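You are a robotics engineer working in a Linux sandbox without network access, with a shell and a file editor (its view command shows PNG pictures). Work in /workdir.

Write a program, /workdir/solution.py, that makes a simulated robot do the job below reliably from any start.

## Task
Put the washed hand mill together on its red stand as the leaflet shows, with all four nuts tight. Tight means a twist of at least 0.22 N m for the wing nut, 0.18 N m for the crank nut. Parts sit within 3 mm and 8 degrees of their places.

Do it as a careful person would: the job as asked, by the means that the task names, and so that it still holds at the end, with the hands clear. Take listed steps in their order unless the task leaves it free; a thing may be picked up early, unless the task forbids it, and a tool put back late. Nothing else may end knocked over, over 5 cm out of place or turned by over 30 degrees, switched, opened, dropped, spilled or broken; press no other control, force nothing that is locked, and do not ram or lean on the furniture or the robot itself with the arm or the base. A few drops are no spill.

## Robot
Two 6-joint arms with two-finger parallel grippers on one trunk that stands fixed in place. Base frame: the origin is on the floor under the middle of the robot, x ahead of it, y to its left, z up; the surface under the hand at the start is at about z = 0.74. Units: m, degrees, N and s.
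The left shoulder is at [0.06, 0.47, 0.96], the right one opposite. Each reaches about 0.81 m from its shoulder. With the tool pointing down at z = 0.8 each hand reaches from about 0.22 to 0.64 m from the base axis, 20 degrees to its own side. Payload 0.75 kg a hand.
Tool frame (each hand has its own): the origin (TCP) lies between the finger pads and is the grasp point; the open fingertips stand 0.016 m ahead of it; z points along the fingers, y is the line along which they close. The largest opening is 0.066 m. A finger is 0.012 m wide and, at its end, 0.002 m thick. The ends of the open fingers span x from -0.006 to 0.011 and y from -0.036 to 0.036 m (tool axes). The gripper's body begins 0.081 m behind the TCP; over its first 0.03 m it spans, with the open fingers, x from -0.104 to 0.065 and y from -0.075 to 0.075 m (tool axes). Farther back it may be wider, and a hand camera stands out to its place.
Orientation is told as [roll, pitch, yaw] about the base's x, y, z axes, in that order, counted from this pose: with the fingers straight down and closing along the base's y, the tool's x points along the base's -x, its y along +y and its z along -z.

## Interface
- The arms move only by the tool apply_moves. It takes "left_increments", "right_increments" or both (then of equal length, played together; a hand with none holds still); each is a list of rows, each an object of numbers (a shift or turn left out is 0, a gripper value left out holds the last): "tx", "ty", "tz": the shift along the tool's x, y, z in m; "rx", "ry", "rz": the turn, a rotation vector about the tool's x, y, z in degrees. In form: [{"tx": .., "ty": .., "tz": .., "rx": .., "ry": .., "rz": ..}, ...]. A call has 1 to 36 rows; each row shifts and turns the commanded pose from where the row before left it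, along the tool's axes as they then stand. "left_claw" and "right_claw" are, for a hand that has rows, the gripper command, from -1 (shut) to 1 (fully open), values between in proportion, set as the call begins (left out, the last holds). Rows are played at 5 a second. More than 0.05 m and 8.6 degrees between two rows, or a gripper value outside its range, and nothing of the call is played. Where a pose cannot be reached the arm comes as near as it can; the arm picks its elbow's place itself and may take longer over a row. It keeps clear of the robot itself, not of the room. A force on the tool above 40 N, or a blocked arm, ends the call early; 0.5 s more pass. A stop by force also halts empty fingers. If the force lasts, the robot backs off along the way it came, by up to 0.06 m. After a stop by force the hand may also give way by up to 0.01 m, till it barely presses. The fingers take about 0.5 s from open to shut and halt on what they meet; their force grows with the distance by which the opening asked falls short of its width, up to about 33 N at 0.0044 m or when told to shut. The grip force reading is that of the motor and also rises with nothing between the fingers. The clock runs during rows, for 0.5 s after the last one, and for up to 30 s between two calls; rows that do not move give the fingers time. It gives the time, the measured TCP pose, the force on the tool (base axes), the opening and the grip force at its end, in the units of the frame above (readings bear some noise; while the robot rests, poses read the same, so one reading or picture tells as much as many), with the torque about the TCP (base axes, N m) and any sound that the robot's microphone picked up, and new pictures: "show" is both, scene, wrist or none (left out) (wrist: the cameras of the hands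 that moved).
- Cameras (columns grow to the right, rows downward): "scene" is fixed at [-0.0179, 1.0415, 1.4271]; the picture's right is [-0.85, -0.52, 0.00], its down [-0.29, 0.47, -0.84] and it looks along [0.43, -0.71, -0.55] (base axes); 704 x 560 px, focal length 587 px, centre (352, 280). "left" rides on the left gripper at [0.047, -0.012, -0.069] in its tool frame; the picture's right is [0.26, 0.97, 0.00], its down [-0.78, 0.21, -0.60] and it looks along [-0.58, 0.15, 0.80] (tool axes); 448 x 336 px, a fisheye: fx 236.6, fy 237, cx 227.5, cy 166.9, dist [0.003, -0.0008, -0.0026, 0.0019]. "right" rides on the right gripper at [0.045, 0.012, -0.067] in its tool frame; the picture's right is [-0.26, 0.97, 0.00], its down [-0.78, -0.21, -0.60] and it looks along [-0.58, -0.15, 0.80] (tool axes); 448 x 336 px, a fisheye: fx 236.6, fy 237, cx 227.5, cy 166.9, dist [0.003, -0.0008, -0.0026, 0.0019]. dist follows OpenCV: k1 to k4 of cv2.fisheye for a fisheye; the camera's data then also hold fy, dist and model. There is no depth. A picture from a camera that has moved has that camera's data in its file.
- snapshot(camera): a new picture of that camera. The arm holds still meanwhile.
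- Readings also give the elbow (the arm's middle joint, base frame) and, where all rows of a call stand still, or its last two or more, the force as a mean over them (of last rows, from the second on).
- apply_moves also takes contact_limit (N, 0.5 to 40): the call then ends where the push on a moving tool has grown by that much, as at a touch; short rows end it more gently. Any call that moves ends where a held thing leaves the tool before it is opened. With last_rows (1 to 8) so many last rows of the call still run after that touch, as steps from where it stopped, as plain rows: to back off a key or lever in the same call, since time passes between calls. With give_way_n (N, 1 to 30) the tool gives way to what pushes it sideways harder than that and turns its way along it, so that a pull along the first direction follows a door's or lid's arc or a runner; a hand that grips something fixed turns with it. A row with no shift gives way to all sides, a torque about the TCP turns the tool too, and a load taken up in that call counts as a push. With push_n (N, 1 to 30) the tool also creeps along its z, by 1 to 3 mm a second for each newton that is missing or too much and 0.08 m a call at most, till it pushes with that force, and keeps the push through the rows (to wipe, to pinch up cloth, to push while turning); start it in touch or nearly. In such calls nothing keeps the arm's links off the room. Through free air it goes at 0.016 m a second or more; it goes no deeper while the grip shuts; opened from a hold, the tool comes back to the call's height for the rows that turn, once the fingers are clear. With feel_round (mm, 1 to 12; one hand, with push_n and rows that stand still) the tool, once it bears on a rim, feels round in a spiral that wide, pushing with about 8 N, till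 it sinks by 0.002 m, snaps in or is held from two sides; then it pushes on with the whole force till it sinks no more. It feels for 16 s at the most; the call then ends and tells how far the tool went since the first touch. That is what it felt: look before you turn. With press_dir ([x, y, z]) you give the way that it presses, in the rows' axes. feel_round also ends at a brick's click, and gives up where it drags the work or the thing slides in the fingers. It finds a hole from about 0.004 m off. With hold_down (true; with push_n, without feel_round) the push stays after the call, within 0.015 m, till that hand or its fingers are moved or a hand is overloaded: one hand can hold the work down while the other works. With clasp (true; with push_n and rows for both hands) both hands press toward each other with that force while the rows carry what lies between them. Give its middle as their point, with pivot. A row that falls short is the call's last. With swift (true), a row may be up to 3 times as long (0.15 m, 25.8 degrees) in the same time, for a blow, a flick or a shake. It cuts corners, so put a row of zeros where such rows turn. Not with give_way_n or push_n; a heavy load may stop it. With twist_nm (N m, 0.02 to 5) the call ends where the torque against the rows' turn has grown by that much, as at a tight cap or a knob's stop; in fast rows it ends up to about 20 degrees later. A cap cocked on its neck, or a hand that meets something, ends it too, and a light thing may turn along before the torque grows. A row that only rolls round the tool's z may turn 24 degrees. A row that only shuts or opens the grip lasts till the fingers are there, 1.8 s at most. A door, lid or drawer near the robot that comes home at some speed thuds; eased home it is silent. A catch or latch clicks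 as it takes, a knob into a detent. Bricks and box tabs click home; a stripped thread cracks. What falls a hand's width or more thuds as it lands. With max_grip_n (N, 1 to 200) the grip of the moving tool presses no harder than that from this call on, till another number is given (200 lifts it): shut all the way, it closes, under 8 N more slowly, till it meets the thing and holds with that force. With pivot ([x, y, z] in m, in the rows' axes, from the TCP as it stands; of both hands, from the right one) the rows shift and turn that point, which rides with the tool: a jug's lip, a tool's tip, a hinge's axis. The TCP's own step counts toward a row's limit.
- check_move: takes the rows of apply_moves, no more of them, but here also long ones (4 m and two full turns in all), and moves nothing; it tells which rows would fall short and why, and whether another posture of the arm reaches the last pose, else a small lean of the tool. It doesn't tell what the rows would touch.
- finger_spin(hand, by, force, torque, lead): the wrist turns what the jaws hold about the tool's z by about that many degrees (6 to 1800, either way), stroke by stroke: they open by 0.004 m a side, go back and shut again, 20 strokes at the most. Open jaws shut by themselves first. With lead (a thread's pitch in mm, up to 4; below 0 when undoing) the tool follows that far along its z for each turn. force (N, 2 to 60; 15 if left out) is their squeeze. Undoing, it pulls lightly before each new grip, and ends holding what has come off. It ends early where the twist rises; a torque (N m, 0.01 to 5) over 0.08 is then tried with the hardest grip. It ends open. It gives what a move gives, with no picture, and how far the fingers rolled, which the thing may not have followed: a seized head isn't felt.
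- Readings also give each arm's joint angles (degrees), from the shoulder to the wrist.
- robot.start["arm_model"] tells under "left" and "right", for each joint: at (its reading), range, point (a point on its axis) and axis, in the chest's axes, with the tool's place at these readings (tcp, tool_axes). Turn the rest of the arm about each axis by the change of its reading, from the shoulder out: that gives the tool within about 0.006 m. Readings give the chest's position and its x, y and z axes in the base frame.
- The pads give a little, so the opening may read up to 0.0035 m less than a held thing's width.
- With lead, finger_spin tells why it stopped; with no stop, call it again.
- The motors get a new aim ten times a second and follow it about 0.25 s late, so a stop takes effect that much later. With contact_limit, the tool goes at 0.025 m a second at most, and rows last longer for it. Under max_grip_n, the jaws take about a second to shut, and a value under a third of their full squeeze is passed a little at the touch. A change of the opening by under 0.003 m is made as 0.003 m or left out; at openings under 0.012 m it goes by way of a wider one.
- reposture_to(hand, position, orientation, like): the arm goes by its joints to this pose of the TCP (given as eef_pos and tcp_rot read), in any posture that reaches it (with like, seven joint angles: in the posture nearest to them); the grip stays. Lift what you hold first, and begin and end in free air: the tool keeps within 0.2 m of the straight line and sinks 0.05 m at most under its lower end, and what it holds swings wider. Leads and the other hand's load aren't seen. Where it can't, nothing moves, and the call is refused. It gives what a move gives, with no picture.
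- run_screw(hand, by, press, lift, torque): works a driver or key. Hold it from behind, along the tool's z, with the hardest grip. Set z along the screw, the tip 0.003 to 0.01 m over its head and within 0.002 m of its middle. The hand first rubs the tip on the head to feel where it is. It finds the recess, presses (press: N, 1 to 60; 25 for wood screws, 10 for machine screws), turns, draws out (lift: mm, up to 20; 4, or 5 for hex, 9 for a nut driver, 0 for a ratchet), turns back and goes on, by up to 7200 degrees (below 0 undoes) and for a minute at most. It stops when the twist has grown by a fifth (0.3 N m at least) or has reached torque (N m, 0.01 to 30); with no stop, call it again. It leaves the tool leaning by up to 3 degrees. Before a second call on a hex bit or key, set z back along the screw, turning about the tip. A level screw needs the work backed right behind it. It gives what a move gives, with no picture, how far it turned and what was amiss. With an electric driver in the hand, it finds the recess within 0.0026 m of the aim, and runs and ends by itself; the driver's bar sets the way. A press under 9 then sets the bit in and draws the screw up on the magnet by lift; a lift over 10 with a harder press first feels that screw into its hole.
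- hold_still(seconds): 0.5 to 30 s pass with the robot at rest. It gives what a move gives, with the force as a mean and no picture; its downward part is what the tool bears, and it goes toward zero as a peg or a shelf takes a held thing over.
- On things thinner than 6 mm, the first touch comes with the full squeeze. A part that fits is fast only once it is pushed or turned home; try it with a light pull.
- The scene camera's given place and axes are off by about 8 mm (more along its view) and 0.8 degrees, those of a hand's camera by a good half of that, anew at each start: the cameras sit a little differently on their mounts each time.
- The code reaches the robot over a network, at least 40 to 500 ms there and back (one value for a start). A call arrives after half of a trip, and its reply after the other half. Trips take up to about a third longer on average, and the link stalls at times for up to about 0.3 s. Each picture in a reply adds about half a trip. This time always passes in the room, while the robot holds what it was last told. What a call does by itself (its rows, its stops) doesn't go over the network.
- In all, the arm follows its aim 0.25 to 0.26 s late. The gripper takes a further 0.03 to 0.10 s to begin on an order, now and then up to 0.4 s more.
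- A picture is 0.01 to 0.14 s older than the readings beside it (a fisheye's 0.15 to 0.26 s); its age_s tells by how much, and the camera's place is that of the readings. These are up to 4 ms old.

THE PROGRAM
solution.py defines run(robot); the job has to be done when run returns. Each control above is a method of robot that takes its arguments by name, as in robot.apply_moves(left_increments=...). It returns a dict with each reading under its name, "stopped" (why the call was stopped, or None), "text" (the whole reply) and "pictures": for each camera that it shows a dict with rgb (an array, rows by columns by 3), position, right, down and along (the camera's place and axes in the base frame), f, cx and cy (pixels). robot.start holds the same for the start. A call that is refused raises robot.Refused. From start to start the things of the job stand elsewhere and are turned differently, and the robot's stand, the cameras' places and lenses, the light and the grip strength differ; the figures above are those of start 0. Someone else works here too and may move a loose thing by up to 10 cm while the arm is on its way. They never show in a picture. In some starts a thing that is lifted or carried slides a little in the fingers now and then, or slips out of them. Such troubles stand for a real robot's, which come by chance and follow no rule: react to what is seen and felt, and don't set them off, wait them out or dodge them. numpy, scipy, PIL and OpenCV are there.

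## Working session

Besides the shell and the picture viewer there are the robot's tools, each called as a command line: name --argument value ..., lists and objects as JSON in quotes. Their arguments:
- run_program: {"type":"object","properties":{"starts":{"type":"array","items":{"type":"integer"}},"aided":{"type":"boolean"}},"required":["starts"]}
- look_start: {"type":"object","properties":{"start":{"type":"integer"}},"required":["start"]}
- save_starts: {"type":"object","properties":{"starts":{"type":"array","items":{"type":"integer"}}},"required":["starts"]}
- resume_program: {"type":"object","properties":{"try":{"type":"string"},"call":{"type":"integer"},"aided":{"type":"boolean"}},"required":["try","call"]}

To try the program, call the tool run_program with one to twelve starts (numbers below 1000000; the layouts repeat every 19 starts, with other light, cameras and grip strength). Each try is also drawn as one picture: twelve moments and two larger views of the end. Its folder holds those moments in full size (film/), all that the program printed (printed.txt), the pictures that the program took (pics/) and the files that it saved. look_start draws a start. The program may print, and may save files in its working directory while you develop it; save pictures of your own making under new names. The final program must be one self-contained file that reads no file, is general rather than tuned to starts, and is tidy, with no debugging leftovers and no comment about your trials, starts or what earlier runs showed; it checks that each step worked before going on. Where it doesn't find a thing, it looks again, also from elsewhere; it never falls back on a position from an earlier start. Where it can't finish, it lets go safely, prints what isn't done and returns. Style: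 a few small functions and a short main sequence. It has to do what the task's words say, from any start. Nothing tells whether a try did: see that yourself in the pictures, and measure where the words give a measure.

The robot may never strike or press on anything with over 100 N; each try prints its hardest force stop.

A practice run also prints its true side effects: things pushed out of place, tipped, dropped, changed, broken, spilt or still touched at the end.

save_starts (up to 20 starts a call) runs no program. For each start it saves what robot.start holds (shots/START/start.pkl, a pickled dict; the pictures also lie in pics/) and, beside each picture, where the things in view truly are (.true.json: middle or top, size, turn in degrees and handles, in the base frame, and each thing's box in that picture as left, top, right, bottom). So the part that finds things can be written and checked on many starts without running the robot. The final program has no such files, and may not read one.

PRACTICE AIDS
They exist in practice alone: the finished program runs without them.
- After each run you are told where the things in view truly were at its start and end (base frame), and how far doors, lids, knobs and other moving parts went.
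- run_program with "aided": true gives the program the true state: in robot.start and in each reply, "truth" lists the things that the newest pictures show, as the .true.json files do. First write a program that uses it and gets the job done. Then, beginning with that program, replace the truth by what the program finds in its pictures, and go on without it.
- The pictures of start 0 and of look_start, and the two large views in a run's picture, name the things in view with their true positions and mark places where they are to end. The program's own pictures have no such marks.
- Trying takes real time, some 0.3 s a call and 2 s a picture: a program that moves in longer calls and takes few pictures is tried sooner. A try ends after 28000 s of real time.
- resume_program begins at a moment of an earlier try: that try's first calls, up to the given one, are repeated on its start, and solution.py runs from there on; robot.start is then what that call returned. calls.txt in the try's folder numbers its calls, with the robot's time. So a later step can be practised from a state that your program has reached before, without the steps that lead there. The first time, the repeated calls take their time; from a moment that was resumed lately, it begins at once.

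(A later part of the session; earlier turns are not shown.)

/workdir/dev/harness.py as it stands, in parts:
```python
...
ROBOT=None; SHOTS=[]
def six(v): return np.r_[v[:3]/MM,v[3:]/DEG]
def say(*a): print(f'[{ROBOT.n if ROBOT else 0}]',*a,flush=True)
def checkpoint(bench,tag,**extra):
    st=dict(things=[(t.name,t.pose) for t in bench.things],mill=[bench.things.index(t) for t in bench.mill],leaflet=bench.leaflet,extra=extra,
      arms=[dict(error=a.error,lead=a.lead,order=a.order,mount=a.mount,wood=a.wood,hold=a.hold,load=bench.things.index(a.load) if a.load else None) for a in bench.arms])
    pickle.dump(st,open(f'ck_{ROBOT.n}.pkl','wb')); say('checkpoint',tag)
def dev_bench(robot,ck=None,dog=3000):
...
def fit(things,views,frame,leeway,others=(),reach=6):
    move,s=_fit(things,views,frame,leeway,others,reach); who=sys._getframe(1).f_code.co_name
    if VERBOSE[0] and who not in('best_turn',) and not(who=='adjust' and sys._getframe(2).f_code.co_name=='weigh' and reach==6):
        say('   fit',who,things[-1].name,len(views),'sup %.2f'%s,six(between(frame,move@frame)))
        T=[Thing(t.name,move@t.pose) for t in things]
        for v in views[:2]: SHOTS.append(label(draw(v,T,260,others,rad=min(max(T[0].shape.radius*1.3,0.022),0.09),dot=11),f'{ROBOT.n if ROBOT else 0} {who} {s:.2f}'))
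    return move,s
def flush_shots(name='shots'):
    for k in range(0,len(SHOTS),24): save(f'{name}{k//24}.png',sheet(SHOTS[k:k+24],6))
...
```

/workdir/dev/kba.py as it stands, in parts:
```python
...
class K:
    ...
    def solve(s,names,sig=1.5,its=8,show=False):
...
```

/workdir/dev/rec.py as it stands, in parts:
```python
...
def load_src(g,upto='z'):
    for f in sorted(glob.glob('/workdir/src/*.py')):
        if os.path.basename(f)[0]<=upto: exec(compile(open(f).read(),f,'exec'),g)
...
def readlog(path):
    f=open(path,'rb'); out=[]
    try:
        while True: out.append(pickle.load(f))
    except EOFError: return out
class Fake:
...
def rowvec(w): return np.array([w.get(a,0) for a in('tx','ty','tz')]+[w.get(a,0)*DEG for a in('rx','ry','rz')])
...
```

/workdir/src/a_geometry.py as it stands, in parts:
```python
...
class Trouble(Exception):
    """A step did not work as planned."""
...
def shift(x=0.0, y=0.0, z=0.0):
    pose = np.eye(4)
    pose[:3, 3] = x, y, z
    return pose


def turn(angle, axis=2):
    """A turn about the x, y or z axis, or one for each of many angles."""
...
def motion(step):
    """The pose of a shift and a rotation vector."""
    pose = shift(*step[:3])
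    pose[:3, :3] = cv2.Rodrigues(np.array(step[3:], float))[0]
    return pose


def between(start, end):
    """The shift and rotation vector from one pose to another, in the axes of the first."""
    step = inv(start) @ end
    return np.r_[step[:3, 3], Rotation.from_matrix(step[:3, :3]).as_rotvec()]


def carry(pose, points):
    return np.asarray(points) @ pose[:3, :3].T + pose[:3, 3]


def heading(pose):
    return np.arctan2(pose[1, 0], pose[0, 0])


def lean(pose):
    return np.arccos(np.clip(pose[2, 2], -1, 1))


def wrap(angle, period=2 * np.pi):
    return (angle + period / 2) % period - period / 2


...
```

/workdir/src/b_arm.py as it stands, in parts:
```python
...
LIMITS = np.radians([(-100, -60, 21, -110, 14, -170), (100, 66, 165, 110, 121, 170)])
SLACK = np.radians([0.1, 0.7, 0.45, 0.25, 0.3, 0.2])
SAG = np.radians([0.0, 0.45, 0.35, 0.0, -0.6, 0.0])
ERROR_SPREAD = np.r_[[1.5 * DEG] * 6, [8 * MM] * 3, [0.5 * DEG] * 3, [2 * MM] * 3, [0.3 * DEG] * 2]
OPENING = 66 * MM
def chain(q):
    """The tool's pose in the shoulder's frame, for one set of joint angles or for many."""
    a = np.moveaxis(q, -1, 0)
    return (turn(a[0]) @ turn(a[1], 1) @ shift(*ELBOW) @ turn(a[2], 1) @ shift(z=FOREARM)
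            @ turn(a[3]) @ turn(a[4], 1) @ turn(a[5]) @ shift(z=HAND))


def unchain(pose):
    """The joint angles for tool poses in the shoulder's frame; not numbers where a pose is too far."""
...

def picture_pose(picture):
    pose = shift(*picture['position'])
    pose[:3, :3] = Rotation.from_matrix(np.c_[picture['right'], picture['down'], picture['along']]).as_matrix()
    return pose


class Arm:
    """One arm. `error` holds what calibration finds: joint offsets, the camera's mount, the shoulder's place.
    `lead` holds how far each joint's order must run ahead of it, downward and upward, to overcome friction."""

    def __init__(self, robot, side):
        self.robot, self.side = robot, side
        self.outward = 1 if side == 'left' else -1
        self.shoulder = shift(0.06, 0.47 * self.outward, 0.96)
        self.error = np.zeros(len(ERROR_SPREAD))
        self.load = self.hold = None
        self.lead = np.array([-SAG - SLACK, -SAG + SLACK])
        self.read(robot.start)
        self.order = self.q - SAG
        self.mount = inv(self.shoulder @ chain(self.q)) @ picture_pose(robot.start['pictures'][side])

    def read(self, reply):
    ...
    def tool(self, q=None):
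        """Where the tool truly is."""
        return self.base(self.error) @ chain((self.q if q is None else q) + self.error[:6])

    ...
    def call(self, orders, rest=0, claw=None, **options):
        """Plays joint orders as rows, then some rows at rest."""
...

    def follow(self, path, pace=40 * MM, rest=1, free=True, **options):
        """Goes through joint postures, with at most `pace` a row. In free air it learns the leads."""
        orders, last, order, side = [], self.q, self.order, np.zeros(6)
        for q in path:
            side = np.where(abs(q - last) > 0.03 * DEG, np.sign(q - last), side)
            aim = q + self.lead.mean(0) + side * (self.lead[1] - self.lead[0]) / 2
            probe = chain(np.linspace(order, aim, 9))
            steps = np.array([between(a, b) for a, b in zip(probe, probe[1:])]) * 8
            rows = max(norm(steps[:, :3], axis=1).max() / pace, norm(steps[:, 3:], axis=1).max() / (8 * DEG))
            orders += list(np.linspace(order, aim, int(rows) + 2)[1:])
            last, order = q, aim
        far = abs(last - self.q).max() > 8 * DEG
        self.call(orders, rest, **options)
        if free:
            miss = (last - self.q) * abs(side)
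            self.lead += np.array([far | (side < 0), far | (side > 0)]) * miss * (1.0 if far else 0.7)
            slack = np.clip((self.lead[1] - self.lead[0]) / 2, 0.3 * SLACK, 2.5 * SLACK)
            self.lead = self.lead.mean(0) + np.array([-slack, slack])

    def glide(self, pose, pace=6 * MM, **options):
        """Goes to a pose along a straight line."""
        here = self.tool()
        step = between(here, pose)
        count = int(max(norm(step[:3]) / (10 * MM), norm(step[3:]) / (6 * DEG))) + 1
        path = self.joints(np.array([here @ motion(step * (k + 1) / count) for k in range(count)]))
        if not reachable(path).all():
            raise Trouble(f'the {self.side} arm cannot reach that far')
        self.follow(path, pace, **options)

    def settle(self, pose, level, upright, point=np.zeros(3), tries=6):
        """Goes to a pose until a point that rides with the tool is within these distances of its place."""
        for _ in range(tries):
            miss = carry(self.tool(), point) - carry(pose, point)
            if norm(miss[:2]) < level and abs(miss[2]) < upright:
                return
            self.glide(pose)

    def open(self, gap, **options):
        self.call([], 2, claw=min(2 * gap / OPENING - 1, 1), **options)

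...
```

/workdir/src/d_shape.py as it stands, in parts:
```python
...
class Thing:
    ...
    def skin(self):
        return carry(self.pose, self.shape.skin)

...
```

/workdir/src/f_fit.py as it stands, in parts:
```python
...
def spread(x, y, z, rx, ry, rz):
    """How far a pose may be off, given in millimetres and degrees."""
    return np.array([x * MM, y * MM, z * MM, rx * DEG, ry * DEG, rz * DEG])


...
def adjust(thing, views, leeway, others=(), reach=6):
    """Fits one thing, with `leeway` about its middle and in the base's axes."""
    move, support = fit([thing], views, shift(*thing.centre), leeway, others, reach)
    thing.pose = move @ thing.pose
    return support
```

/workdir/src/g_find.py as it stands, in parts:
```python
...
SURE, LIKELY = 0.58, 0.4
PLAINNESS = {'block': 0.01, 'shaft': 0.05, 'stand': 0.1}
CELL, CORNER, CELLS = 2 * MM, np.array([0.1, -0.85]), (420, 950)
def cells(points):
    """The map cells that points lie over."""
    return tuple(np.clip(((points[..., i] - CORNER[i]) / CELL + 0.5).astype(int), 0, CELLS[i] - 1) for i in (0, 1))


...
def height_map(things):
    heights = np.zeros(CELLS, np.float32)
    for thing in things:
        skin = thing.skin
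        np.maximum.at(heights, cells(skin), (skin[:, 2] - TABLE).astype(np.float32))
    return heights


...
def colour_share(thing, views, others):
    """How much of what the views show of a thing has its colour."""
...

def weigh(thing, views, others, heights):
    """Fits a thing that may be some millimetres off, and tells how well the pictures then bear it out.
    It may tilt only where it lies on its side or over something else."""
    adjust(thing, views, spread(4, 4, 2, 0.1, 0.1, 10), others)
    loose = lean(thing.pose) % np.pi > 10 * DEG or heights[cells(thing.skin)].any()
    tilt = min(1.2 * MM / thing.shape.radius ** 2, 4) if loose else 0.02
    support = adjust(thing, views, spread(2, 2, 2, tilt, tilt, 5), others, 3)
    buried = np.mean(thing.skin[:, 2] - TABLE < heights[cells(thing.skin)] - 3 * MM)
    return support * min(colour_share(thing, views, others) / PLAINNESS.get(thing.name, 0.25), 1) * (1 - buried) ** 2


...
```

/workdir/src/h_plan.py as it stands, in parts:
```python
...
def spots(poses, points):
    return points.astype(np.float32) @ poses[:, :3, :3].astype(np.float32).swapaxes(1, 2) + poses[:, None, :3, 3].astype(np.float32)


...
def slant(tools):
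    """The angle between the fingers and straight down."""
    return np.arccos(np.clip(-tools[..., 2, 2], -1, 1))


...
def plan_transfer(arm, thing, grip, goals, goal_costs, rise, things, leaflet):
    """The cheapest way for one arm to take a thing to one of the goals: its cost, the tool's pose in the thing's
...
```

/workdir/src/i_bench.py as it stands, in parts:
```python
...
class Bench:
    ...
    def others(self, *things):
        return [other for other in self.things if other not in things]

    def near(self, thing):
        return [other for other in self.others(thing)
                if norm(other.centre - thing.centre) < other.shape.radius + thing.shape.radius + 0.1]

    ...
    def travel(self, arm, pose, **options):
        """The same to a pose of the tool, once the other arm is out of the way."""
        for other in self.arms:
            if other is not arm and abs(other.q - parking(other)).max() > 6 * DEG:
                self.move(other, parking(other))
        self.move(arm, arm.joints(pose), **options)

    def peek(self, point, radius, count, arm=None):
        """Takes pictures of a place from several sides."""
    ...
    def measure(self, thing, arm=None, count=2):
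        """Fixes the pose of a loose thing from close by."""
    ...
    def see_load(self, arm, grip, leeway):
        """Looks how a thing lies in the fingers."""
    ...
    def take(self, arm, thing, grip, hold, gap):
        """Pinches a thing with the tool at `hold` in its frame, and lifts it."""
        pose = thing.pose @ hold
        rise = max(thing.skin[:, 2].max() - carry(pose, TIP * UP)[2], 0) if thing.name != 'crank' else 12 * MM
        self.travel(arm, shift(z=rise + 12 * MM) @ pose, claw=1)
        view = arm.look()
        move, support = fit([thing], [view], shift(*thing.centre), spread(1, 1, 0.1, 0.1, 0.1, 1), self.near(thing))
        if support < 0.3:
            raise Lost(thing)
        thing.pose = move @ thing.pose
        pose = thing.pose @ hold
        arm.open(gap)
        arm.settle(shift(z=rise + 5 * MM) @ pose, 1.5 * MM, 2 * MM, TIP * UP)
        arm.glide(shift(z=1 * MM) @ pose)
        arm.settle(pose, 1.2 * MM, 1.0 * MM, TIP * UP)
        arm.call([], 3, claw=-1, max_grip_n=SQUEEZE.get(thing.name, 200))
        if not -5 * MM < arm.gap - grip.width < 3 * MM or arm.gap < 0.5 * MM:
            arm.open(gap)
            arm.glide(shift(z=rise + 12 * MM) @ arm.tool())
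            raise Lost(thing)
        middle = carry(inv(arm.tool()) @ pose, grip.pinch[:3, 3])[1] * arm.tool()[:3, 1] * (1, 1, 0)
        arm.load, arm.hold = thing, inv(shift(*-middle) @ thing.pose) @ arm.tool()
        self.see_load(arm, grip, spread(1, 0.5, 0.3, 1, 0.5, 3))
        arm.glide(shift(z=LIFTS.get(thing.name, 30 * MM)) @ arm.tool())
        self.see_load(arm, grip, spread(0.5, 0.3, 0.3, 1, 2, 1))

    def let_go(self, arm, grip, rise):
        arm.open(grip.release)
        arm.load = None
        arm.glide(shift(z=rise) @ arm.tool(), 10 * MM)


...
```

View /workdir/runs/012_start0/shots0.png

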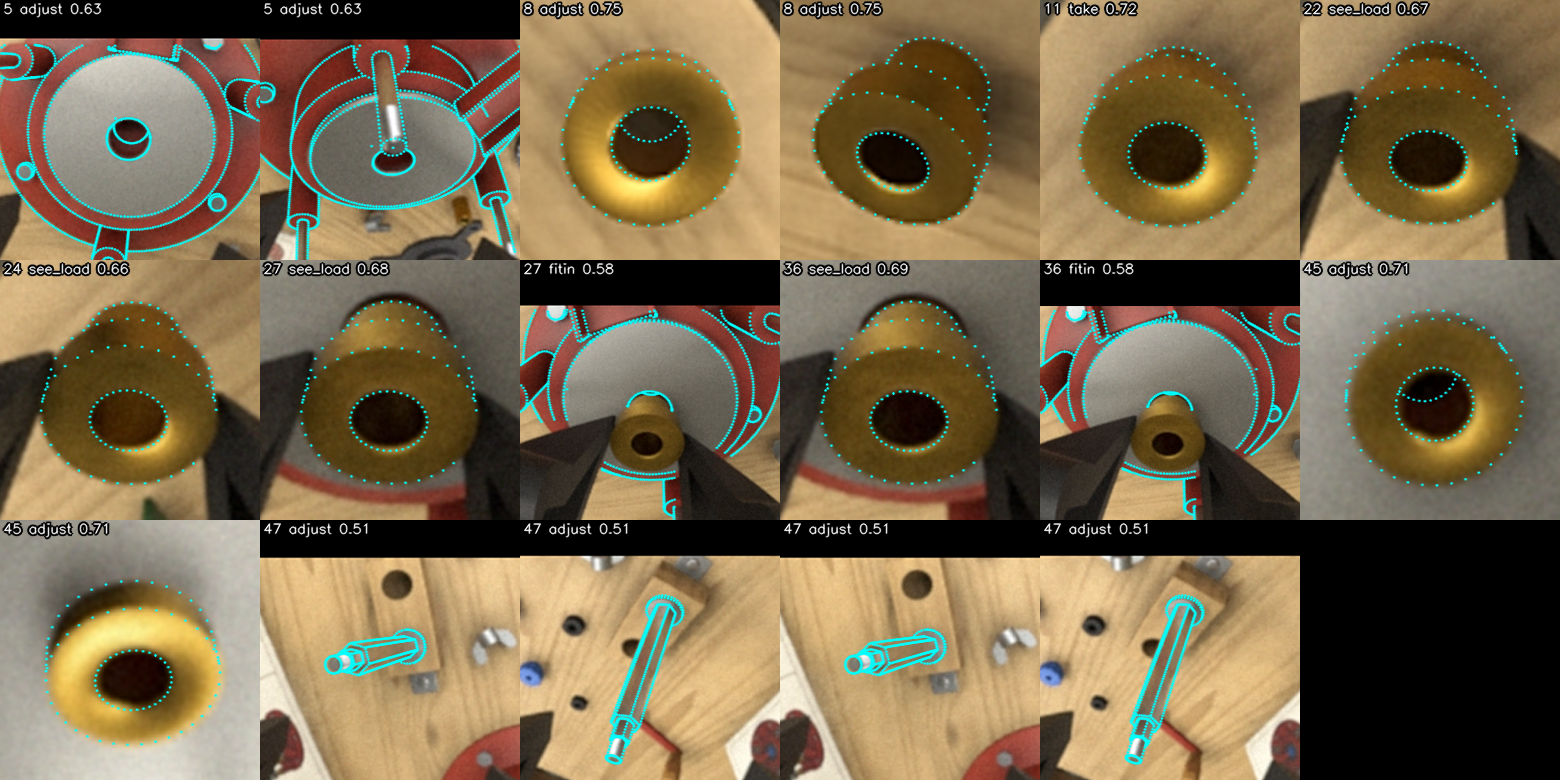

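```bash
cd /workdir; cat > tmp/j1.py <<'E'
exec(open('/workdir/dev/rec.py').read()); load_src(globals())
np.set_printoptions(precision=2,suppress=True,linewidth=200,formatter={'float':lambda x:'%5.2f'%x})
L=readlog(sys.argv[1]); side=sys.argv[2]; a=Arm(Fake(L[0][2]),side); T=chain(a.order)
for k,(n,kw,r) in enumerate(L[1:],1):
    rows=kw.get(side+'_increments')
    if not rows: continue
    for w in rows: T=T@motion(rowvec(w))
    q0=a.q; a.read(r); o=unchain(T)
    if any(rowvec(w).any() for w in rows) and int(sys.argv[3])<=k<=int(sys.argv[4]): print(k,len(rows),'dq',(a.q-q0)/DEG,'o-q',(o-a.q)/DEG)
E
python3 tmp/j1.py runs/012_start0/log.pkl left 10 42
```

```text
10 31 dq [-95.40 71.23 -60.47  2.19 -19.76 -0.70] o-q [-0.13 -1.52  2.48 -0.31 -1.21 -0.31]
13 4 dq [ 0.02 -0.94  3.51 -1.70 -2.21 -0.21] o-q [-0.33 -3.31  2.29 -0.35 -1.08 -0.19]
14 3 dq [-0.02 -0.34 -0.71  0.51  0.29  0.13] o-q [-0.45 -3.25  2.10 -0.36 -0.78  0.08]
15 2 dq [-0.13 -0.15  1.02 -0.08 -0.59  0.20] o-q [-0.44 -3.13  1.84 -0.46 -0.69 -0.28]
16 6 dq [-0.15  0.76  0.17  0.02 -0.91 -0.23] o-q [-0.34 -1.15  1.39 -0.39 -0.78 -0.21]
17 2 dq [ 0.25  0.33 -0.29  0.05 -0.02  0.01] o-q [-0.09 -1.13  1.39 -0.45 -0.75 -0.06]
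18 2 dq [-0.26  0.67 -1.10  0.02  0.52 -0.18] o-q [-0.27 -1.70  2.39 -0.54 -1.28  0.12]
19 4 dq [ 0.26 -0.07  0.42 -0.25  0.02  0.48] o-q [-0.21 -3.63  2.78 -0.34 -1.38 -0.22]
20 2 dq [-0.10 -0.61  0.89  0.32 -0.83 -0.22] o-q [-0.36 -3.35  2.27 -0.42 -0.93 -0.31]
23 9 dq [ 0.00 -2.55 -0.47 -0.00  3.41  0.02] o-q [-0.22 -3.42  1.59 -0.40 -0.64 -0.20]
25 24 dq [39.59 -25.92 42.26 -1.08 -15.64  7.93] o-q [-0.18 -0.76  1.48  0.15 -0.64 -0.27]
26 3 dq [ 0.15  1.28 -0.69  0.70 -0.07 -0.44] o-q [ 0.02 -0.76  0.83  0.22 -0.91 -0.15]
28 3 dq [-0.06 -0.18  1.01  0.29 -2.13  0.01] o-q [-0.18 -2.71  1.57  0.24 -0.73 -0.02]
29 2 dq [ 0.01 -0.30  0.71  0.01 -0.30  0.00] o-q [-0.09 -2.46  0.92  0.07  0.13  0.09]
30 4 dq [-0.04  0.27 -0.42 -0.18  0.42  0.49] o-q [-0.05 -0.81  0.62  0.22 -0.02 -0.28]
31 4 dq [-0.01 -0.06 -0.38  0.17 -0.03 -0.51] o-q [ 0.06 -2.52  0.86  0.27 -0.39 -0.13]
32 3 dq [ 0.01  0.09  0.60  0.00 -0.59  0.10] o-q [ 0.08 -1.73  0.69  0.18  0.21 -0.04]
33 3 dq [-0.00 -0.13 -0.14  0.11  0.61 -0.03] o-q [ 0.11 -2.47  0.39  0.07 -0.03  0.06]
34 10 dq [ 0.08  0.33  0.16 -0.33 -1.87  0.53] o-q [ 0.05 -0.02  0.87  0.32 -0.33 -0.38]
35 6 dq [-0.01 -0.40 -0.62  0.21  2.60 -0.60] o-q [-0.30 -2.51  0.37  0.41 -0.13 -0.26]
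37 5 dq [-0.19  0.11  0.17  0.13 -1.26  0.20] o-q [-0.12 -0.71  0.80  0.32 -0.06  0.08]
38 2 dq [ 0.28  0.18 -0.07 -0.29  0.56  0.55] o-q [-0.05 -0.83  0.34  0.39  0.04 -0.42]
39 5 dq [-0.07  0.90  0.12 -0.02 -1.20 -0.03] o-q [-0.24 -0.75  1.03  0.66 -0.36 -0.78]
40 3 dq [-0.12  0.93  0.01  0.22 -0.68 -0.38] o-q [-0.13 -0.93  1.25  0.44 -0.65 -0.39]
42 8 dq [-0.08 -4.29 -1.84  0.19  5.75 -0.33] o-q [ 0.02 -2.21  0.43  0.16  0.02  0.04]
```

```bash
cd /workdir; cat runs/011_start0/solution.py; tail -40 runs/011_start0/printed.txt | cut -c1-200; cat runs/010_start0/solution.py | head -40
```

```text
exec(open('/workdir/dev/rec.py').read()); load_src(globals())
np.set_printoptions(precision=2,suppress=True,linewidth=200)
def posture(arm,az,r,z,out,side,roll):
    pose=turn(az*DEG*arm.outward)@shift(r,0,z-0.96)@turn(side*DEG*arm.outward,0)@turn(np.pi-out*DEG,1)@turn(roll*DEG*arm.outward)
    q=unchain(pose); assert reachable(q),q/DEG
    return q
def run(robot):
    watchdog(900); robot=Rec(robot); E=pickle.load(open(rundir(0)+'/err.pkl','rb'))
    a,b=Arm(robot,'left'),Arm(robot,'right'); a.error,b.error=E['left'],E['right']; out=[]
    b.follow([posture(b,0,0.35,1.05,0,0,0)])
    a.follow([posture(a,-50,0.50,1.0,0,0,0)]); c=a.tool()[:3,3]+[0,0,0.07]
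    az=b.bearing(c); R=turn(az)@turn(np.pi-54*DEG,1); cam=R@b.mount; T=shift(*(c-cam[:3,2]*0.235-cam[:3,3]))@R
    q=b.joints(T); assert reachable(q),q/DEG; b.follow([q])
    rel=(az-a.bearing(c))/DEG
    for roll,claw in ((-rel-180,1),(-rel-90,1),(-rel-45,1),(-rel,1),(-rel,0),(-rel,-1),(-rel-90,-1),(-rel+135,1),(-rel+90,1)):
        a.follow([posture(a,-50,0.50,1.0,0,0,np.clip(wrap(-roll,360),-165,165))],claw=claw,rest=6,show='wrist'); va=View(a); vb=b.look(); out.append((a.tool(),a.gap,va,vb))
    for v in out:
        for w in v[2:]: w.arm=None
    pickle.dump([(T,g,va.__dict__,vb.__dict__) for T,g,va,vb in out],open('grip.pkl','wb'))
    b.follow([posture(b,0,0.35,1.05,0,0,0)])
    d=np.array([1,-1,1,1,1,1])*DEG; out={}
    for name,step,n in (('0.05',0.05,1),('0.02',0.02,1),('0.005',0.005,1),('0.0005',0.0005,1),('0.3/20',0.3,20)):
        q=posture(a,10,0.48,1.0,10,0,0); a.follow([q],free=False); a.call([a.order+2*d],1); R=[]
        for i in range(24 if n==1 else 12):
            a.call(list(np.linspace(a.order,a.order+step*d,n+1)[1:]),0); R.append((a.order.copy(),a.q.copy(),a.reply['time']))
        out[name]=R
    pickle.dump(out,open('noise.pkl','wb'))
exec(open('/workdir/dev/rec.py').read()); load_src(globals())
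np.set_printoptions(precision=2,suppress=True,linewidth=200)
def posture(arm,az,r,z,out,side,roll):
    pose=turn(az*DEG*arm.outward)@shift(r,0,z-0.96)@turn(side*DEG*arm.outward,0)@turn(np.pi-out*DEG,1)@turn(roll*DEG*arm.outward)
    return unchain(pose)
def run(robot):
    watchdog(900); robot=Rec(robot)
    a=Arm(robot,'left'); Arm(robot,'right').follow([posture(a,30,0.3,1.05,0,0,0)*[-1,1,1,1,1,1]])
    d=np.array([1,-1,1,1,1,1])*DEG; out={}
    for name,step,n,rest,kw in (('1row',0.6,1,0,{}),('1row+1',0.6,1,1,{}),('1row+6',0.6,1,6,{}),('6row',0.6,6,0,{}),('small',0.15,1,0,{}),('big',1.5,1,0,{}),('limit',0.6,1,0,dict(contact_limit=30)),('zero',0,1,0,{}),('zero6',0,6,0,{})):
        q=posture(a,10,0.48,1.0,10,0,0); a.follow([q],free=False); a.call([a.order+2*d],1); R=[]
        for i in range(20 if step<1 else 12):
            a.call(list(np.linspace(a.order,a.order+step*d,n+1)[1:]),rest,**kw); R.append((a.order.copy(),a.q.copy(),a.reply['time']))
        out[name]=R
    a.call([a.order+2*d],0); R=[]
    for i in range(8):
        a.read(robot.hold_still(seconds=0.5)); R.append((a.order.copy(),a.q.copy(),a.reply['time']))
    out['hold']=R
    pickle.dump(out,open('noise.pkl','wb'))
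```

```bash
cd /workdir; cat > tmp/j2.py <<'E'
exec(open('/workdir/dev/rec.py').read()); load_src(globals())
np.set_printoptions(precision=2,suppress=True,linewidth=200,formatter={'float':lambda x:'%5.2f'%x})
for f in ('runs/010_start0/noise.pkl','runs/010_start1/noise.pkl'):
  D=pickle.load(open(f,'rb'))
  for k,R in D.items():
    E=np.array([o-q for o,q,t in R])/DEG; print(k.ljust(7),E.mean(0),E.std(0),'dt %.2f'%np.diff([t for o,q,t in R]).mean())
D=pickle.load(open('runs/010_start0/noise.pkl','rb'))
for o,q,t in D['1row+1'][:10]: print((o-q)/DEG)
E
python3 tmp/j2.py
```

```text
1row    [ 0.20 -1.68 -0.13  0.95  0.72  0.27] [ 0.15  0.16  0.24  0.14  0.19  0.19] dt 0.76
1row+1  [ 0.31 -1.66 -0.15  0.85  0.72  0.32] [ 0.16  0.19  0.25  0.15  0.22  0.19] dt 0.96
1row+6  [ 0.18 -1.60 -0.05  0.89  0.60  0.21] [ 0.12  0.16  0.25  0.14  0.21  0.16] dt 1.96
6row    [ 0.25 -1.57 -0.24  0.88  0.71  0.25] [ 0.08  0.15  0.20  0.15  0.16  0.15] dt 1.77
small   [ 0.33 -1.69 -0.02  0.78  0.47  0.37] [ 0.10  0.19  0.19  0.13  0.19  0.10] dt 0.76
big     [ 0.23 -1.60 -0.03  0.96  0.67  0.45] [ 0.13  0.21  0.22  0.18  0.18  0.16] dt 0.76
limit   [ 0.14 -1.49 -0.19  0.87  0.60  0.20] [ 0.14  0.23  0.24  0.14  0.19  0.13] dt 0.89
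zero    [-0.29 -1.58  0.13  0.93  0.15 -0.19] [ 0.00  0.00  0.00  0.00  0.00  0.00] dt 0.76
zero6   [-0.01 -1.84  0.47  0.76  0.11  0.12] [ 0.00  0.00  0.00  0.00  0.00  0.00] dt 1.76
hold    [ 0.08 -1.76  0.37  0.85  0.21  0.34] [ 0.00  0.00  0.00  0.00  0.00  0.00] dt 1.06
1row    [ 0.23 -1.62  0.08  0.71  0.76  0.27] [ 0.10  0.23  0.28  0.12  0.21  0.18] dt 1.06
1row+1  [ 0.22 -1.57 -0.04  0.72  0.73  0.17] [ 0.07  0.17  0.20  0.10  0.21  0.12] dt 1.28
1row+6  [ 0.27 -1.59 -0.08  0.71  0.84  0.23] [ 0.08  0.19  0.25  0.10  0.24  0.10] dt 2.28
6row    [ 0.30 -1.45 -0.18  0.70  0.77  0.26] [ 0.10  0.15  0.18  0.14  0.17  0.16] dt 2.09
small   [ 0.28 -1.55 -0.16  0.56  0.74  0.20] [ 0.07  0.07  0.10  0.12  0.13  0.12] dt 1.07
big     [ 0.23 -1.30 -0.32  0.80  0.92  0.38] [ 0.10  0.21  0.27  0.16  0.22  0.12] dt 1.07
limit   [ 0.29 -1.47 -0.06  0.71  0.72  0.34] [ 0.08  0.19  0.24  0.08  0.17  0.16] dt 1.24
zero    [ 0.20 -1.36 -0.36  0.68  0.78  0.49] [ 0.00  0.00  0.00  0.00  0.00  0.00] dt 1.07
zero6   [ 0.02 -1.54 -0.10  0.50  0.50  0.32] [ 0.00  0.01  0.03  0.00  0.01  0.00] dt 2.07
hold    [ 0.10 -1.33 -0.04  0.62  0.60  0.09] [ 0.00  0.00  0.00  0.00  0.00  0.00] dt 1.36
[ 0.42 -1.76 -0.14  0.68  0.70  0.22]
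[ 0.22 -1.64  0.06  0.75  0.46  0.22]
[ 0.37 -1.94  0.26  0.74  0.18  0.34]
[ 0.46 -2.00  0.23  0.53  0.48  0.50]
[ 0.40 -1.65 -0.14  0.76  0.78  0.45]
[ 0.41 -1.97  0.25  0.78  0.49  0.52]
[ 0.31 -1.74 -0.04  0.77  0.87  0.51]
[ 0.38 -1.59 -0.17  0.79  0.68  0.41]
[ 0.18 -1.62 -0.23  0.85  0.69  0.22]
[ 0.12 -1.74  0.04  0.98  0.58  0.12]
```

```bash
cd /workdir; python3 - <<'E'
import re
p='src/b_arm.py'; s=open(p).read()
s=s.replace('''SLACK = np.radians([0.1, 0.7, 0.45, 0.25, 0.3, 0.2])
SAG = np.radians([0.0, 0.45, 0.35, 0.0, -0.6, 0.0])
''','''SLACK = np.radians([0.15, 0.8, 0.45, 0.25, 0.3, 0.2])
SAG = np.radians([0.0, 0.45, 0.35, 0.0, -0.6, 0.0])
JITTER = np.radians([0.1, 0.2, 0.25, 0.14, 0.2, 0.17])
''')
s=s.replace('''    `lead` holds how far each joint's order must run ahead of it, downward and upward, to overcome friction."""''','''    `lead` holds how far each joint's order must run ahead of it: against its weight, and against friction."""''')
s=s.replace('''        self.lead = np.array([-SAG - SLACK, -SAG + SLACK])
''','''        self.lead, self.doubt = np.c_[-SAG, SLACK], JITTER[:, None, None] ** 2 * np.diag([9, 0.3])
''')
a=s.index("    def follow("); b=s.index("    def glide(")
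s=s[:a]+'''    def follow(self, path, pace=40 * MM, rest=1, free=True, **options):
        """Goes through joint postures, with at most `pace` a row. In free air it learns the leads."""
        orders, last, order, side = [], self.q, self.order, np.zeros(6)
        for q in path:
            side = np.where(abs(q - last) > 0.03 * DEG, np.sign(q - last), side)
            aim = q + self.lead[:, 0] + side * self.lead[:, 1]
            probe = chain(np.linspace(order, aim, 9))
            steps = np.array([between(a, b) for a, b in zip(probe, probe[1:])]) * 8
            rows = max(norm(steps[:, :3], axis=1).max() / pace, norm(steps[:, 3:], axis=1).max() / (8 * DEG))
            orders += list(np.linspace(order, aim, int(rows) + 2)[1:])
            last, order = q, aim
        way = abs(last - self.q)[:5].max() / DEG
        self.doubt += JITTER[:, None, None] ** 2 * np.diag([0.3 + way / 8, 0.03 + way / 150]) ** 2
        self.call(orders, rest, **options)
        if free:
            self.learn(np.c_[np.ones(6), side], last - self.q)

    def learn(self, share, miss):
        """A Kalman step for each joint's two leads."""
        pull = np.einsum('nij,nj->ni', self.doubt, share)
        gain = pull / ((pull * share).sum(1) + JITTER ** 2 * np.where(share[:, 1], 1, 4))[:, None]
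        self.lead, self.doubt = self.lead + gain * miss[:, None], self.doubt - gain[..., None] * pull[:, None]
        self.lead[:, 1] = np.clip(self.lead[:, 1], 0.5 * SLACK, 2.5 * SLACK)

'''+s[b:]
a=s.index("    def settle("); b=s.index("    def open(")
s=s[:a]+'''    def nudge(self, point, offset):
        """Turns of the shoulder and of two other joints that shift a point of the tool, and each one's lever."""
        joints = np.eye(6)[[1, 3 if self.q[4] > 30 * DEG else 0, 4]]
        slope = (spots(self.tool(self.q + 1e-5 * joints), point[None], float)[:, 0] - carry(self.tool(), point)) / 1e-5
        return joints * np.linalg.solve(slope.T, offset)[:, None], norm(slope, axis=1)

    def settle(self, pose, point, level, upright=1.5 * MM, short=0.0):
        """Brings a point of the tool to its place at a pose, but for the shoulder, which stays `short` above it.
        Only the joints that are off move; friction holds the others."""
        for _ in range(8):
            turns, levers = self.nudge(point, carry(pose, point) - carry(self.tool(), point))
            turns[0, 1] -= short / levers[0]
            misses = norm(turns, axis=1) * levers
            if misses.max() > 4 * MM:
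                self.glide(shift(z=short) @ pose)
            elif any(misses > (upright, level, level)):
                self.follow([self.q + turns[misses > (upright, level, level)].sum(0)])
            else:
                return

    def dip(self, point, height):
        """Lowers a point of the tool to a height by the shoulder alone; tells how far above it has come to rest."""
        turns, _ = self.nudge(point, (height - carry(self.tool(), point)[2]) * UP)
        self.follow([self.q + turns[0]], 10 * MM, free=False)
        return carry(self.tool(), point)[2] - height

'''+s[b:]
s=s.replace("spots(self.tool(self.q + 1e-5 * joints), point[None], float)[:, 0] - carry(self.tool(), point)","np.array([carry(tool, point) for tool in self.tool(self.q + 1e-5 * joints)]) - carry(self.tool(), point)")
s=s.replace('''        slope = (np.array([carry(tool, point) for tool in self.tool(self.q + 1e-5 * joints)]) - carry(self.tool(), point)) / 1e-5
''','''        slope = ((self.tool(self.q + 1e-5 * joints) - self.tool()) @ np.r_[point, 1])[:, :3] / 1e-5
''')
open(p,'w').write(s)

p='src/g_find.py'; s=open(p).read()
s=s.replace('''def weigh(thing, views, others, heights):''','''def weigh(thing, views, others):''')
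s=s.replace('''    loose = lean(thing.pose) % np.pi > 10 * DEG or heights[cells(thing.skin)].any()
''','''    loose = lean(thing.pose) % np.pi > 10 * DEG or height_map(others)[cells(thing.skin)].any()
''')
open(p,'w').write(s)
E
grep -n "weigh\|heights" src/g_find.py src/i_bench.py
```

```text
src/g_find.py:20:    heights = np.zeros(CELLS, np.float32)
src/g_find.py:23:        np.maximum.at(heights, cells(skin), (skin[:, 2] - TABLE).astype(np.float32))
src/g_find.py:24:    return heights
src/g_find.py:35:        weight = (colour[..., 3] > 0.99) * (view.eye[2] - TABLE) ** 3 / norm(points - view.eye, axis=2) ** 5
src/g_find.py:36:        total[window] += colour * weight[..., None]
src/g_find.py:73:def leaflet_heights(views, things):
src/g_find.py:74:    """The heights of the leaflet, which leans back from its foot behind the stand."""
src/g_find.py:96:def weigh(thing, views, others):
src/g_find.py:103:    buried = np.mean(thing.skin[:, 2] - TABLE < heights[cells(thing.skin)] - 3 * MM)
src/g_find.py:139:    def trials(self, name, pose, others, heights):
src/g_find.py:145:            weigh(thing, views, others, heights)
src/g_find.py:153:            yield weigh(thing, views, others, heights), thing
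src/g_find.py:158:        heights = height_map(others)
src/g_find.py:159:        free = self.area & (heights < 12 * MM) & (cv2.dilate(height_map(alike), disc(2)) == 0)
src/g_find.py:165:            for merit, thing in self.trials(name, pose, others, heights):
src/i_bench.py:69:        if weigh(thing, views, others, height_map(others)) < LIKELY:
```

```bash
cd /workdir; python3 - <<'E'
p='src/g_find.py'; s=open(p).read()
s=s.replace('''def weigh(thing, views, others):''','''def weigh(thing, views, others, heights):''')
s=s.replace("height_map(others)[cells(thing.skin)].any()","heights[cells(thing.skin)].any()")
s=s.replace('''    buried = np.mean(thing.skin[:, 2] - TABLE < heights[cells(thing.skin)] - 3 * MM)
    return support * min(colour_share(thing, views, others) / PLAINNESS.get(thing.name, 0.25), 1) * (1 - buried) ** 2
''','''    return support * min(colour_share(thing, views, others) / PLAINNESS.get(thing.name, 0.25), 1)
''')
s=s.replace('''            yield weigh(thing, views, others, heights), thing
''','''            merit = weigh(thing, views, others, heights)
            yield merit * np.mean(thing.skin[:, 2] - TABLE > heights[cells(thing.skin)] - 3 * MM) ** 2, thing
''')
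s=s.replace("'shaft': 0.05","'shaft': 0.01")
open(p,'w').write(s)
p='src/i_bench.py'; s=open(p).read()
a=s.index("        arm.open(gap)\n        arm.settle(shift(z=rise + 5"); b=s.index("        arm.call([], 3, claw=-1")
s=s[:a]+'''        arm.glide(shift(z=rise + 5 * MM) @ pose, claw=claw(gap), rest=2)
        arm.settle(shift(z=rise + 5 * MM) @ pose, TIP * UP, 1.5 * MM, 3 * MM)
        arm.glide(shift(z=1.5 * MM) @ pose)
        arm.settle(pose, TIP * UP, 1.2 * MM, 1.0 * MM)
'''+s[b:]
open(p,'w').write(s)
p='src/b_arm.py'; s=open(p).read()
s=s.replace("self.call([], 2, claw=min(2 * gap / OPENING - 1, 1), **options)","self.call([], 2, claw=claw(gap), **options)")
s=s.replace('''def picture_pose(''','''def claw(gap):
    return min(2 * gap / OPENING - 1, 1)


def picture_pose(''')
open(p,'w').write(s)
E
cat > src/j_mill.py <<'E'


# ---------------------------------------------------------------- the steps of the leaflet

ANY_TURN, SIXTHS = range(0, 360, 15), range(0, 360, 60)
PECKS = [(0, 0)] * 3 + [(r * np.cos(2.4 * k), r * np.sin(2.4 * k)) for k, r in enumerate(np.linspace(0.5, 2.2, 15) * MM)]


class Step:
    """A part's place. Heights are those of its underside over the stand's, in millimetres: at its seat, at the
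    narrow gates on its way down, clear of everything, and how far it may be left to slide down by itself."""

    def __init__(self, name, seat, gates, clear, host='stand', turns=ANY_TURN, post=None, slide=0):
        self.name, self.host, self.turns, self.post, self.slide = name, host, turns, post, slide
        self.seat, self.gates, self.clear = seat * MM, np.array(gates) * MM, clear * MM

    def guide(self, mill):
        return next(thing for thing in mill if thing.name == self.host)

    def axis(self, mill, height):
        """The upright frame on the part's way down at this height."""
        stand, host = mill[0].pose, self.guide(mill).pose
        point = carry(host, (stand[2, 3] + height - host[2, 3]) * UP)
        if self.post is not None:
            point = carry(stand @ turn(self.post * DEG), (POST * MM, 0, height))
        return shift(*point) @ turn(heading(host if self.host == 'shaft' else stand))

    def goals(self, mill):
        """The poses in which the part may be let go, and their costs."""
        seat, slides = self.axis(mill, self.seat), range(0, self.slide + 1, 4 if self.slide > 6 else 2)
        turns = self.turns
        if self.name == 'crank':
            turns = [wrap(heading(mill[0].pose) - 90 * DEG - heading(seat), 2 * np.pi) / DEG / 60]
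            turns = [60 * round(turns[0])]
        return (np.array([shift(z=slide * MM) @ seat @ turn(angle * DEG) for angle in turns for slide in slides]),
                np.array([slide / 15 for _ in turns for slide in slides]))


STEPS = [
    Step('bush', 32, [50], 50, slide=6),
    Step('shaft', 34, [60], 60, 'bush', range(30, 390, 60)),
    Step('sweeper', 52, [186, 162], 186, 'shaft', SIXTHS, slide=48),
    Step('round plate', 75, [197, 173], 197, 'shaft', SIXTHS, slide=32),
    Step('auger', 93, [197, 173], 197, 'shaft', SIXTHS, slide=8),
    Step('guard', 44, [61], 197, turns=[0], slide=8),
    *(Step('spacer', 60, [114], 114, post=post, slide=8) for post in (0, 120, 240)),
    Step('eared plate', 86, [114], 197, turns=[0, 120, 240], slide=16),
    *(Step('buffer', 93, [114], 114, post=post, slide=4) for post in (0, 120, 240)),
    *(Step('wing nut', 102, [114], 114, post=post) for post in (0, 120, 240)),
    Step('hopper', 93, [105], 197, 'eared plate', slide=4),
    Step('crank', 173, [197, 185], 197, 'shaft'),
    Step('crank nut', 186.5, [197], 197, 'shaft'),
]


def best_transfer(bench, thing, grips, goals, costs, rise):
    plans = [(*plan_transfer(arm, thing, grip, goals, costs, rise, bench.things, bench.leaflet), arm, grip)
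             for arm in bench.arms for grip in grips]
    return min(plans, key=lambda plan: plan[0])


def look_down(bench, arm, grip, step, height):
    """Corrects the poses of the load and of the mill under it from one picture."""
    view, _ = bench.see_load(arm, grip, spread(0.5, 0.3, 0.3, 1, 2, 1))
    frame, host = step.axis(bench.mill, height), step.guide(bench.mill)
    move, _ = fit(bench.mill, [view], frame, spread(0.5, 0.5, 0.1, 0.003, 0.003, 0.05), [arm.load], 4)
    for thing in bench.mill:
        thing.pose = move @ thing.pose
    if step.host != 'stand':
        move, _ = fit([host], [view], host.pose, spread(0.5, 0.5, 0.01, 0.01, 0.01, 1), bench.others(host), 4)
        host.pose = move @ host.pose


def enter(bench, arm, grip, step, gate, angle):
    """Dips the load at a gate, each time after a fresh look and later a little to one side, until it sinks in."""
    arm.glide(step.axis(bench.mill, gate + 5 * MM) @ turn(angle) @ arm.hold)
    for offset in PECKS:
        look_down(bench, arm, grip, step, gate)
        mouth = shift(*offset) @ step.axis(bench.mill, gate) @ turn(angle)
        if norm(between(arm.tool(), mouth @ arm.hold)[3:]) > 1.0 * DEG:
            arm.glide(shift(z=3.5 * MM) @ mouth @ arm.hold)
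        arm.settle(mouth @ arm.hold, inv(arm.hold)[:3, 3], 0.5 * MM, 1.5 * MM, 3.5 * MM)
        if arm.dip(inv(arm.hold)[:3, 3], mouth[2, 3] - 6 * MM) < 3.5 * MM:
            return
        arm.glide(shift(z=4 * MM) @ mouth @ arm.hold)
    raise Trouble(f'the {step.name} does not go into its place')


def check(bench, step, thing):
    """Makes sure from new pictures that a part sits in its place."""
    views = bench.peek(thing.centre, thing.shape.radius, 2)
    support = adjust(thing, views, spread(1, 1, 1, 0.3, 0.3, 1), bench.near(thing), 4)
    return support


def install(bench, step):
    thing = next(thing for thing in bench.others(*bench.mill) if thing.name == step.name)
    bench.measure(thing)
    cost, hold, gap, goal, arm, grip = best_transfer(bench, thing, [GRIPS[step.name]], *step.goals(bench.mill),
                                                     step.clear - step.seat + 10 * MM)
    say('plan', step.name, arm.side, cost, slant(goal @ hold) / DEG if hold is not None else 0, gap)
    angle, release = heading(goal) - heading(step.axis(bench.mill, 0)), goal[2, 3] - bench.mill[0].pose[2, 3]
    bench.take(arm, thing, grip, hold, gap)
    bench.travel(arm, step.axis(bench.mill, step.clear + 12 * MM) @ turn(angle) @ arm.hold)
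    for gate in step.gates:
        enter(bench, arm, grip, step, gate, angle)
    arm.glide(step.axis(bench.mill, release) @ turn(angle) @ arm.hold, free=False)
    thing.pose = step.axis(bench.mill, step.seat) @ turn(angle)
    bench.let_go(arm, grip, max(step.clear - release, 20 * MM) + 10 * MM)
    bench.mill.append(thing)
    check(bench, step, thing)
    say('placed', six(between(step.axis(bench.mill, step.seat) @ turn(angle), thing.pose)))
E
python3 - <<'E'
p='/workdir/dev/harness.py'; s=open(p).read()
s=s.replace("def say(*a): print(f'[{ROBOT.n if ROBOT else 0}]',*a,flush=True)","LOG=open('say.txt','w')\ndef say(*a): print(f'[{ROBOT.n if ROBOT else 0}]',*['%.3g'%x if isinstance(x,float) else x for x in a],flush=True,file=LOG)")
s=s.replace("lead=a.lead,","lead=a.lead,doubt=a.doubt,")
s+='''
_settle=Arm.settle
def settle(self,pose,point,*a,**k):
    n=ROBOT.n; VERBOSE[0]=False; _settle(self,pose,point,*a,**k); VERBOSE[0]=True; say('   settle',ROBOT.n-n,'calls miss',(carry(self.tool(),point)-carry(pose,point))/MM)
Arm.settle=settle
_dip=Arm.dip
def dip(self,point,h):
    p=carry(self.tool(),point); r=_dip(self,point,h); say('   dip rest %.1f'%(r/MM),'moved',(carry(self.tool(),point)-p)/MM,self.reply[self.side+'_force']); return r
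Arm.dip=dip
def guarded(f):
    def run(robot):
        try: f(robot)
        except Exception: say(traceback.format_exc()); print('FAILED',traceback.format_exc().splitlines()[-1])
        finally: flush_shots()
    return run
'''
open(p,'w').write(s)
E
cat > solution.py <<'E'
exec(open('/workdir/dev/harness.py').read())
@guarded
def run(robot):
    b=dev_bench(robot,dog=2500)
    st=b.mill[0]; V=b.peek(st.centre,0.08,3); adjust(st,V,spread(2,2,0.3,0.02,0.02,1),b.near(st))
    for k,step in enumerate(STEPS[:10]):
        install(b,step); checkpoint(b,step.name,k=k+1)
E
OMP_NUM_THREADS=1 timeout 200 python3 dev/mock.py 0 | tail -3; tail -5 tmp/say.txt; OMP_NUM_THREADS=1 python3 tmp/p1.py 0 1 2 4 5 6 8 9 10 2>&1 | cut -c1-420
```

```text
FAILED Lost: the bush is not where it was
calls 8 pics 5 rows 127
    ~~~~~~~~~~~~~^^^^^^^
  File "/workdir/src/i_bench.py", line 70, in measure
    raise Lost(thing)
Lost: the bush is not where it was

2200 435 310
start 0: bus L 0.5 t7 d4 | sha L 1.0 t23 d0 | swe -- | rou L 1.3 t23 d0 | aug L 0.0 t0 d0 | gua L 1.9 t15 d16 | spa -- | spa L 1.3 t23 d0 | spa L 0.3 t0 d0 | ear L 1.0 t23 d0 | buf L 0.3 t0 d0 | buf -- | buf L 2.2 t31 d4 | win -- | win -- | win -- | hop L 0.8 t21 d0 | cra -- | cra -- | 6s
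start 1: bus L 1.2 t23 d4 | sha L 0.4 t15 d0 | swe -- | rou L 1.4 t23 d0 | aug L 3.0 t39 d0 | gua L 1.9 t16 d16 | spa L 0.4 t8 d0 | spa L 0.4 t0 d0 | spa L 0.0 t0 d0 | ear L 1.0 t23 d0 | buf L 0.3 t0 d4 | buf -- | buf L 0.3 t0 d0 | win -- | win -- | win -- | hop L 0.8 t21 d0 | cra -- | cra L 0.0 t0 d0 | 7s
start 2: bus L 1.0 t15 d2 | sha L 0.5 t15 d0 | swe -- | rou L 1.4 t23 d0 | aug L 0.0 t0 d0 | gua L 1.8 t16 d16 | spa L 0.3 t0 d0 | spa L 0.1 t7 d0 | spa L 0.3 t0 d0 | ear L 1.0 t23 d0 | buf L 0.4 t7 d4 | buf L 1.1 t15 d0 | buf -- | win -- | win -- | win -- | hop L 0.8 t21 d0 | cra -- | cra L 0.9 t23 d0 | 6s
start 4: bus -- | sha L 2.3 t31 d0 | swe L 2.4 t23 d20 | rou L 1.2 t23 d0 | aug -- | gua L 1.9 t15 d16 | spa L 0.4 t0 d0 | spa L 1.4 t23 d0 | spa R 1.4 t23 d0 | ear L 1.0 t23 d0 | buf -- | buf -- | buf R 1.2 t23 d4 | win -- | win -- | win -- | hop L 0.8 t21 d0 | cra -- | cra -- | 5s
start 5: bus L 0.8 t7 d4 | sha L 2.4 t31 d0 | swe L 2.7 t31 d12 | rou L 1.3 t23 d0 | aug -- | gua L 1.9 t15 d16 | spa L 0.6 t7 d0 | spa -- | spa R 1.3 t23 d0 | ear L 1.0 t23 d0 | buf L 4.3 t39 d4 | buf L 0.3 t0 d4 | buf R 1.3 t23 d4 | win -- | win -- | win -- | hop L 0.8 t21 d0 | cra -- | cra -- | 6s
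start 6: bus L 1.5 t23 d4 | sha L 2.2 t31 d0 | swe L 2.6 t23 d16 | rou L 1.3 t23 d0 | aug L 0.0 t0 d0 | gua L 1.9 t15 d16 | spa -- | spa -- | spa L 2.4 t31 d0 | ear L 1.0 t23 d0 | buf L 2.0 t31 d4 | buf -- | buf -- | win -- | win -- | win -- | hop L 0.8 t21 d0 | cra -- | cra -- | 5s
start 8: bus -- | sha L 2.0 t31 d0 | swe -- | rou L 1.3 t23 d0 | aug L 0.9 t23 d0 | gua L 1.9 t16 d16 | spa L 0.3 t0 d0 | spa L 0.4 t0 d0 | spa L 0.3 t0 d0 | ear L 1.0 t23 d0 | buf -- | buf L 0.3 t0 d4 | buf R 1.3 t24 d4 | win -- | win -- | win -- | hop L 0.8 t21 d0 | cra -- | cra -- | 7s
start 9: bus R 0.4 t7 d4 | sha R 0.1 t7 d0 | swe R 4.4 t39 d4 | rou R 1.2 t23 d0 | aug R 0.4 t15 d0 | gua L 2.3 t23 d16 | spa R 1.7 t23 d4 | spa R 1.0 t15 d0 | spa R 0.3 t0 d0 | ear L 1.2 t23 d0 | buf R 1.3 t15 d2 | buf R 0.8 t15 d4 | buf R 1.0 t15 d4 | win -- | win -- | win -- | hop L 0.8 t21 d0 | cra R 0.2 t7 d0 | cra R 0.3 t7 d0 | 6s
start 10: bus L 2.8 t31 d4 | sha L 0.4 t15 d0 | swe L 2.4 t23 d20 | rou L 1.3 t23 d0 | aug -- | gua L 1.9 t16 d16 | spa L 0.3 t8 d0 | spa -- | spa -- | ear L 1.0 t23 d0 | buf L 3.3 t31 d4 | buf L 0.7 t15 d4 | buf -- | win -- | win -- | win -- | hop L 0.8 t21 d0 | cra -- | cra L 0.0 t0 d0 | 6s
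```

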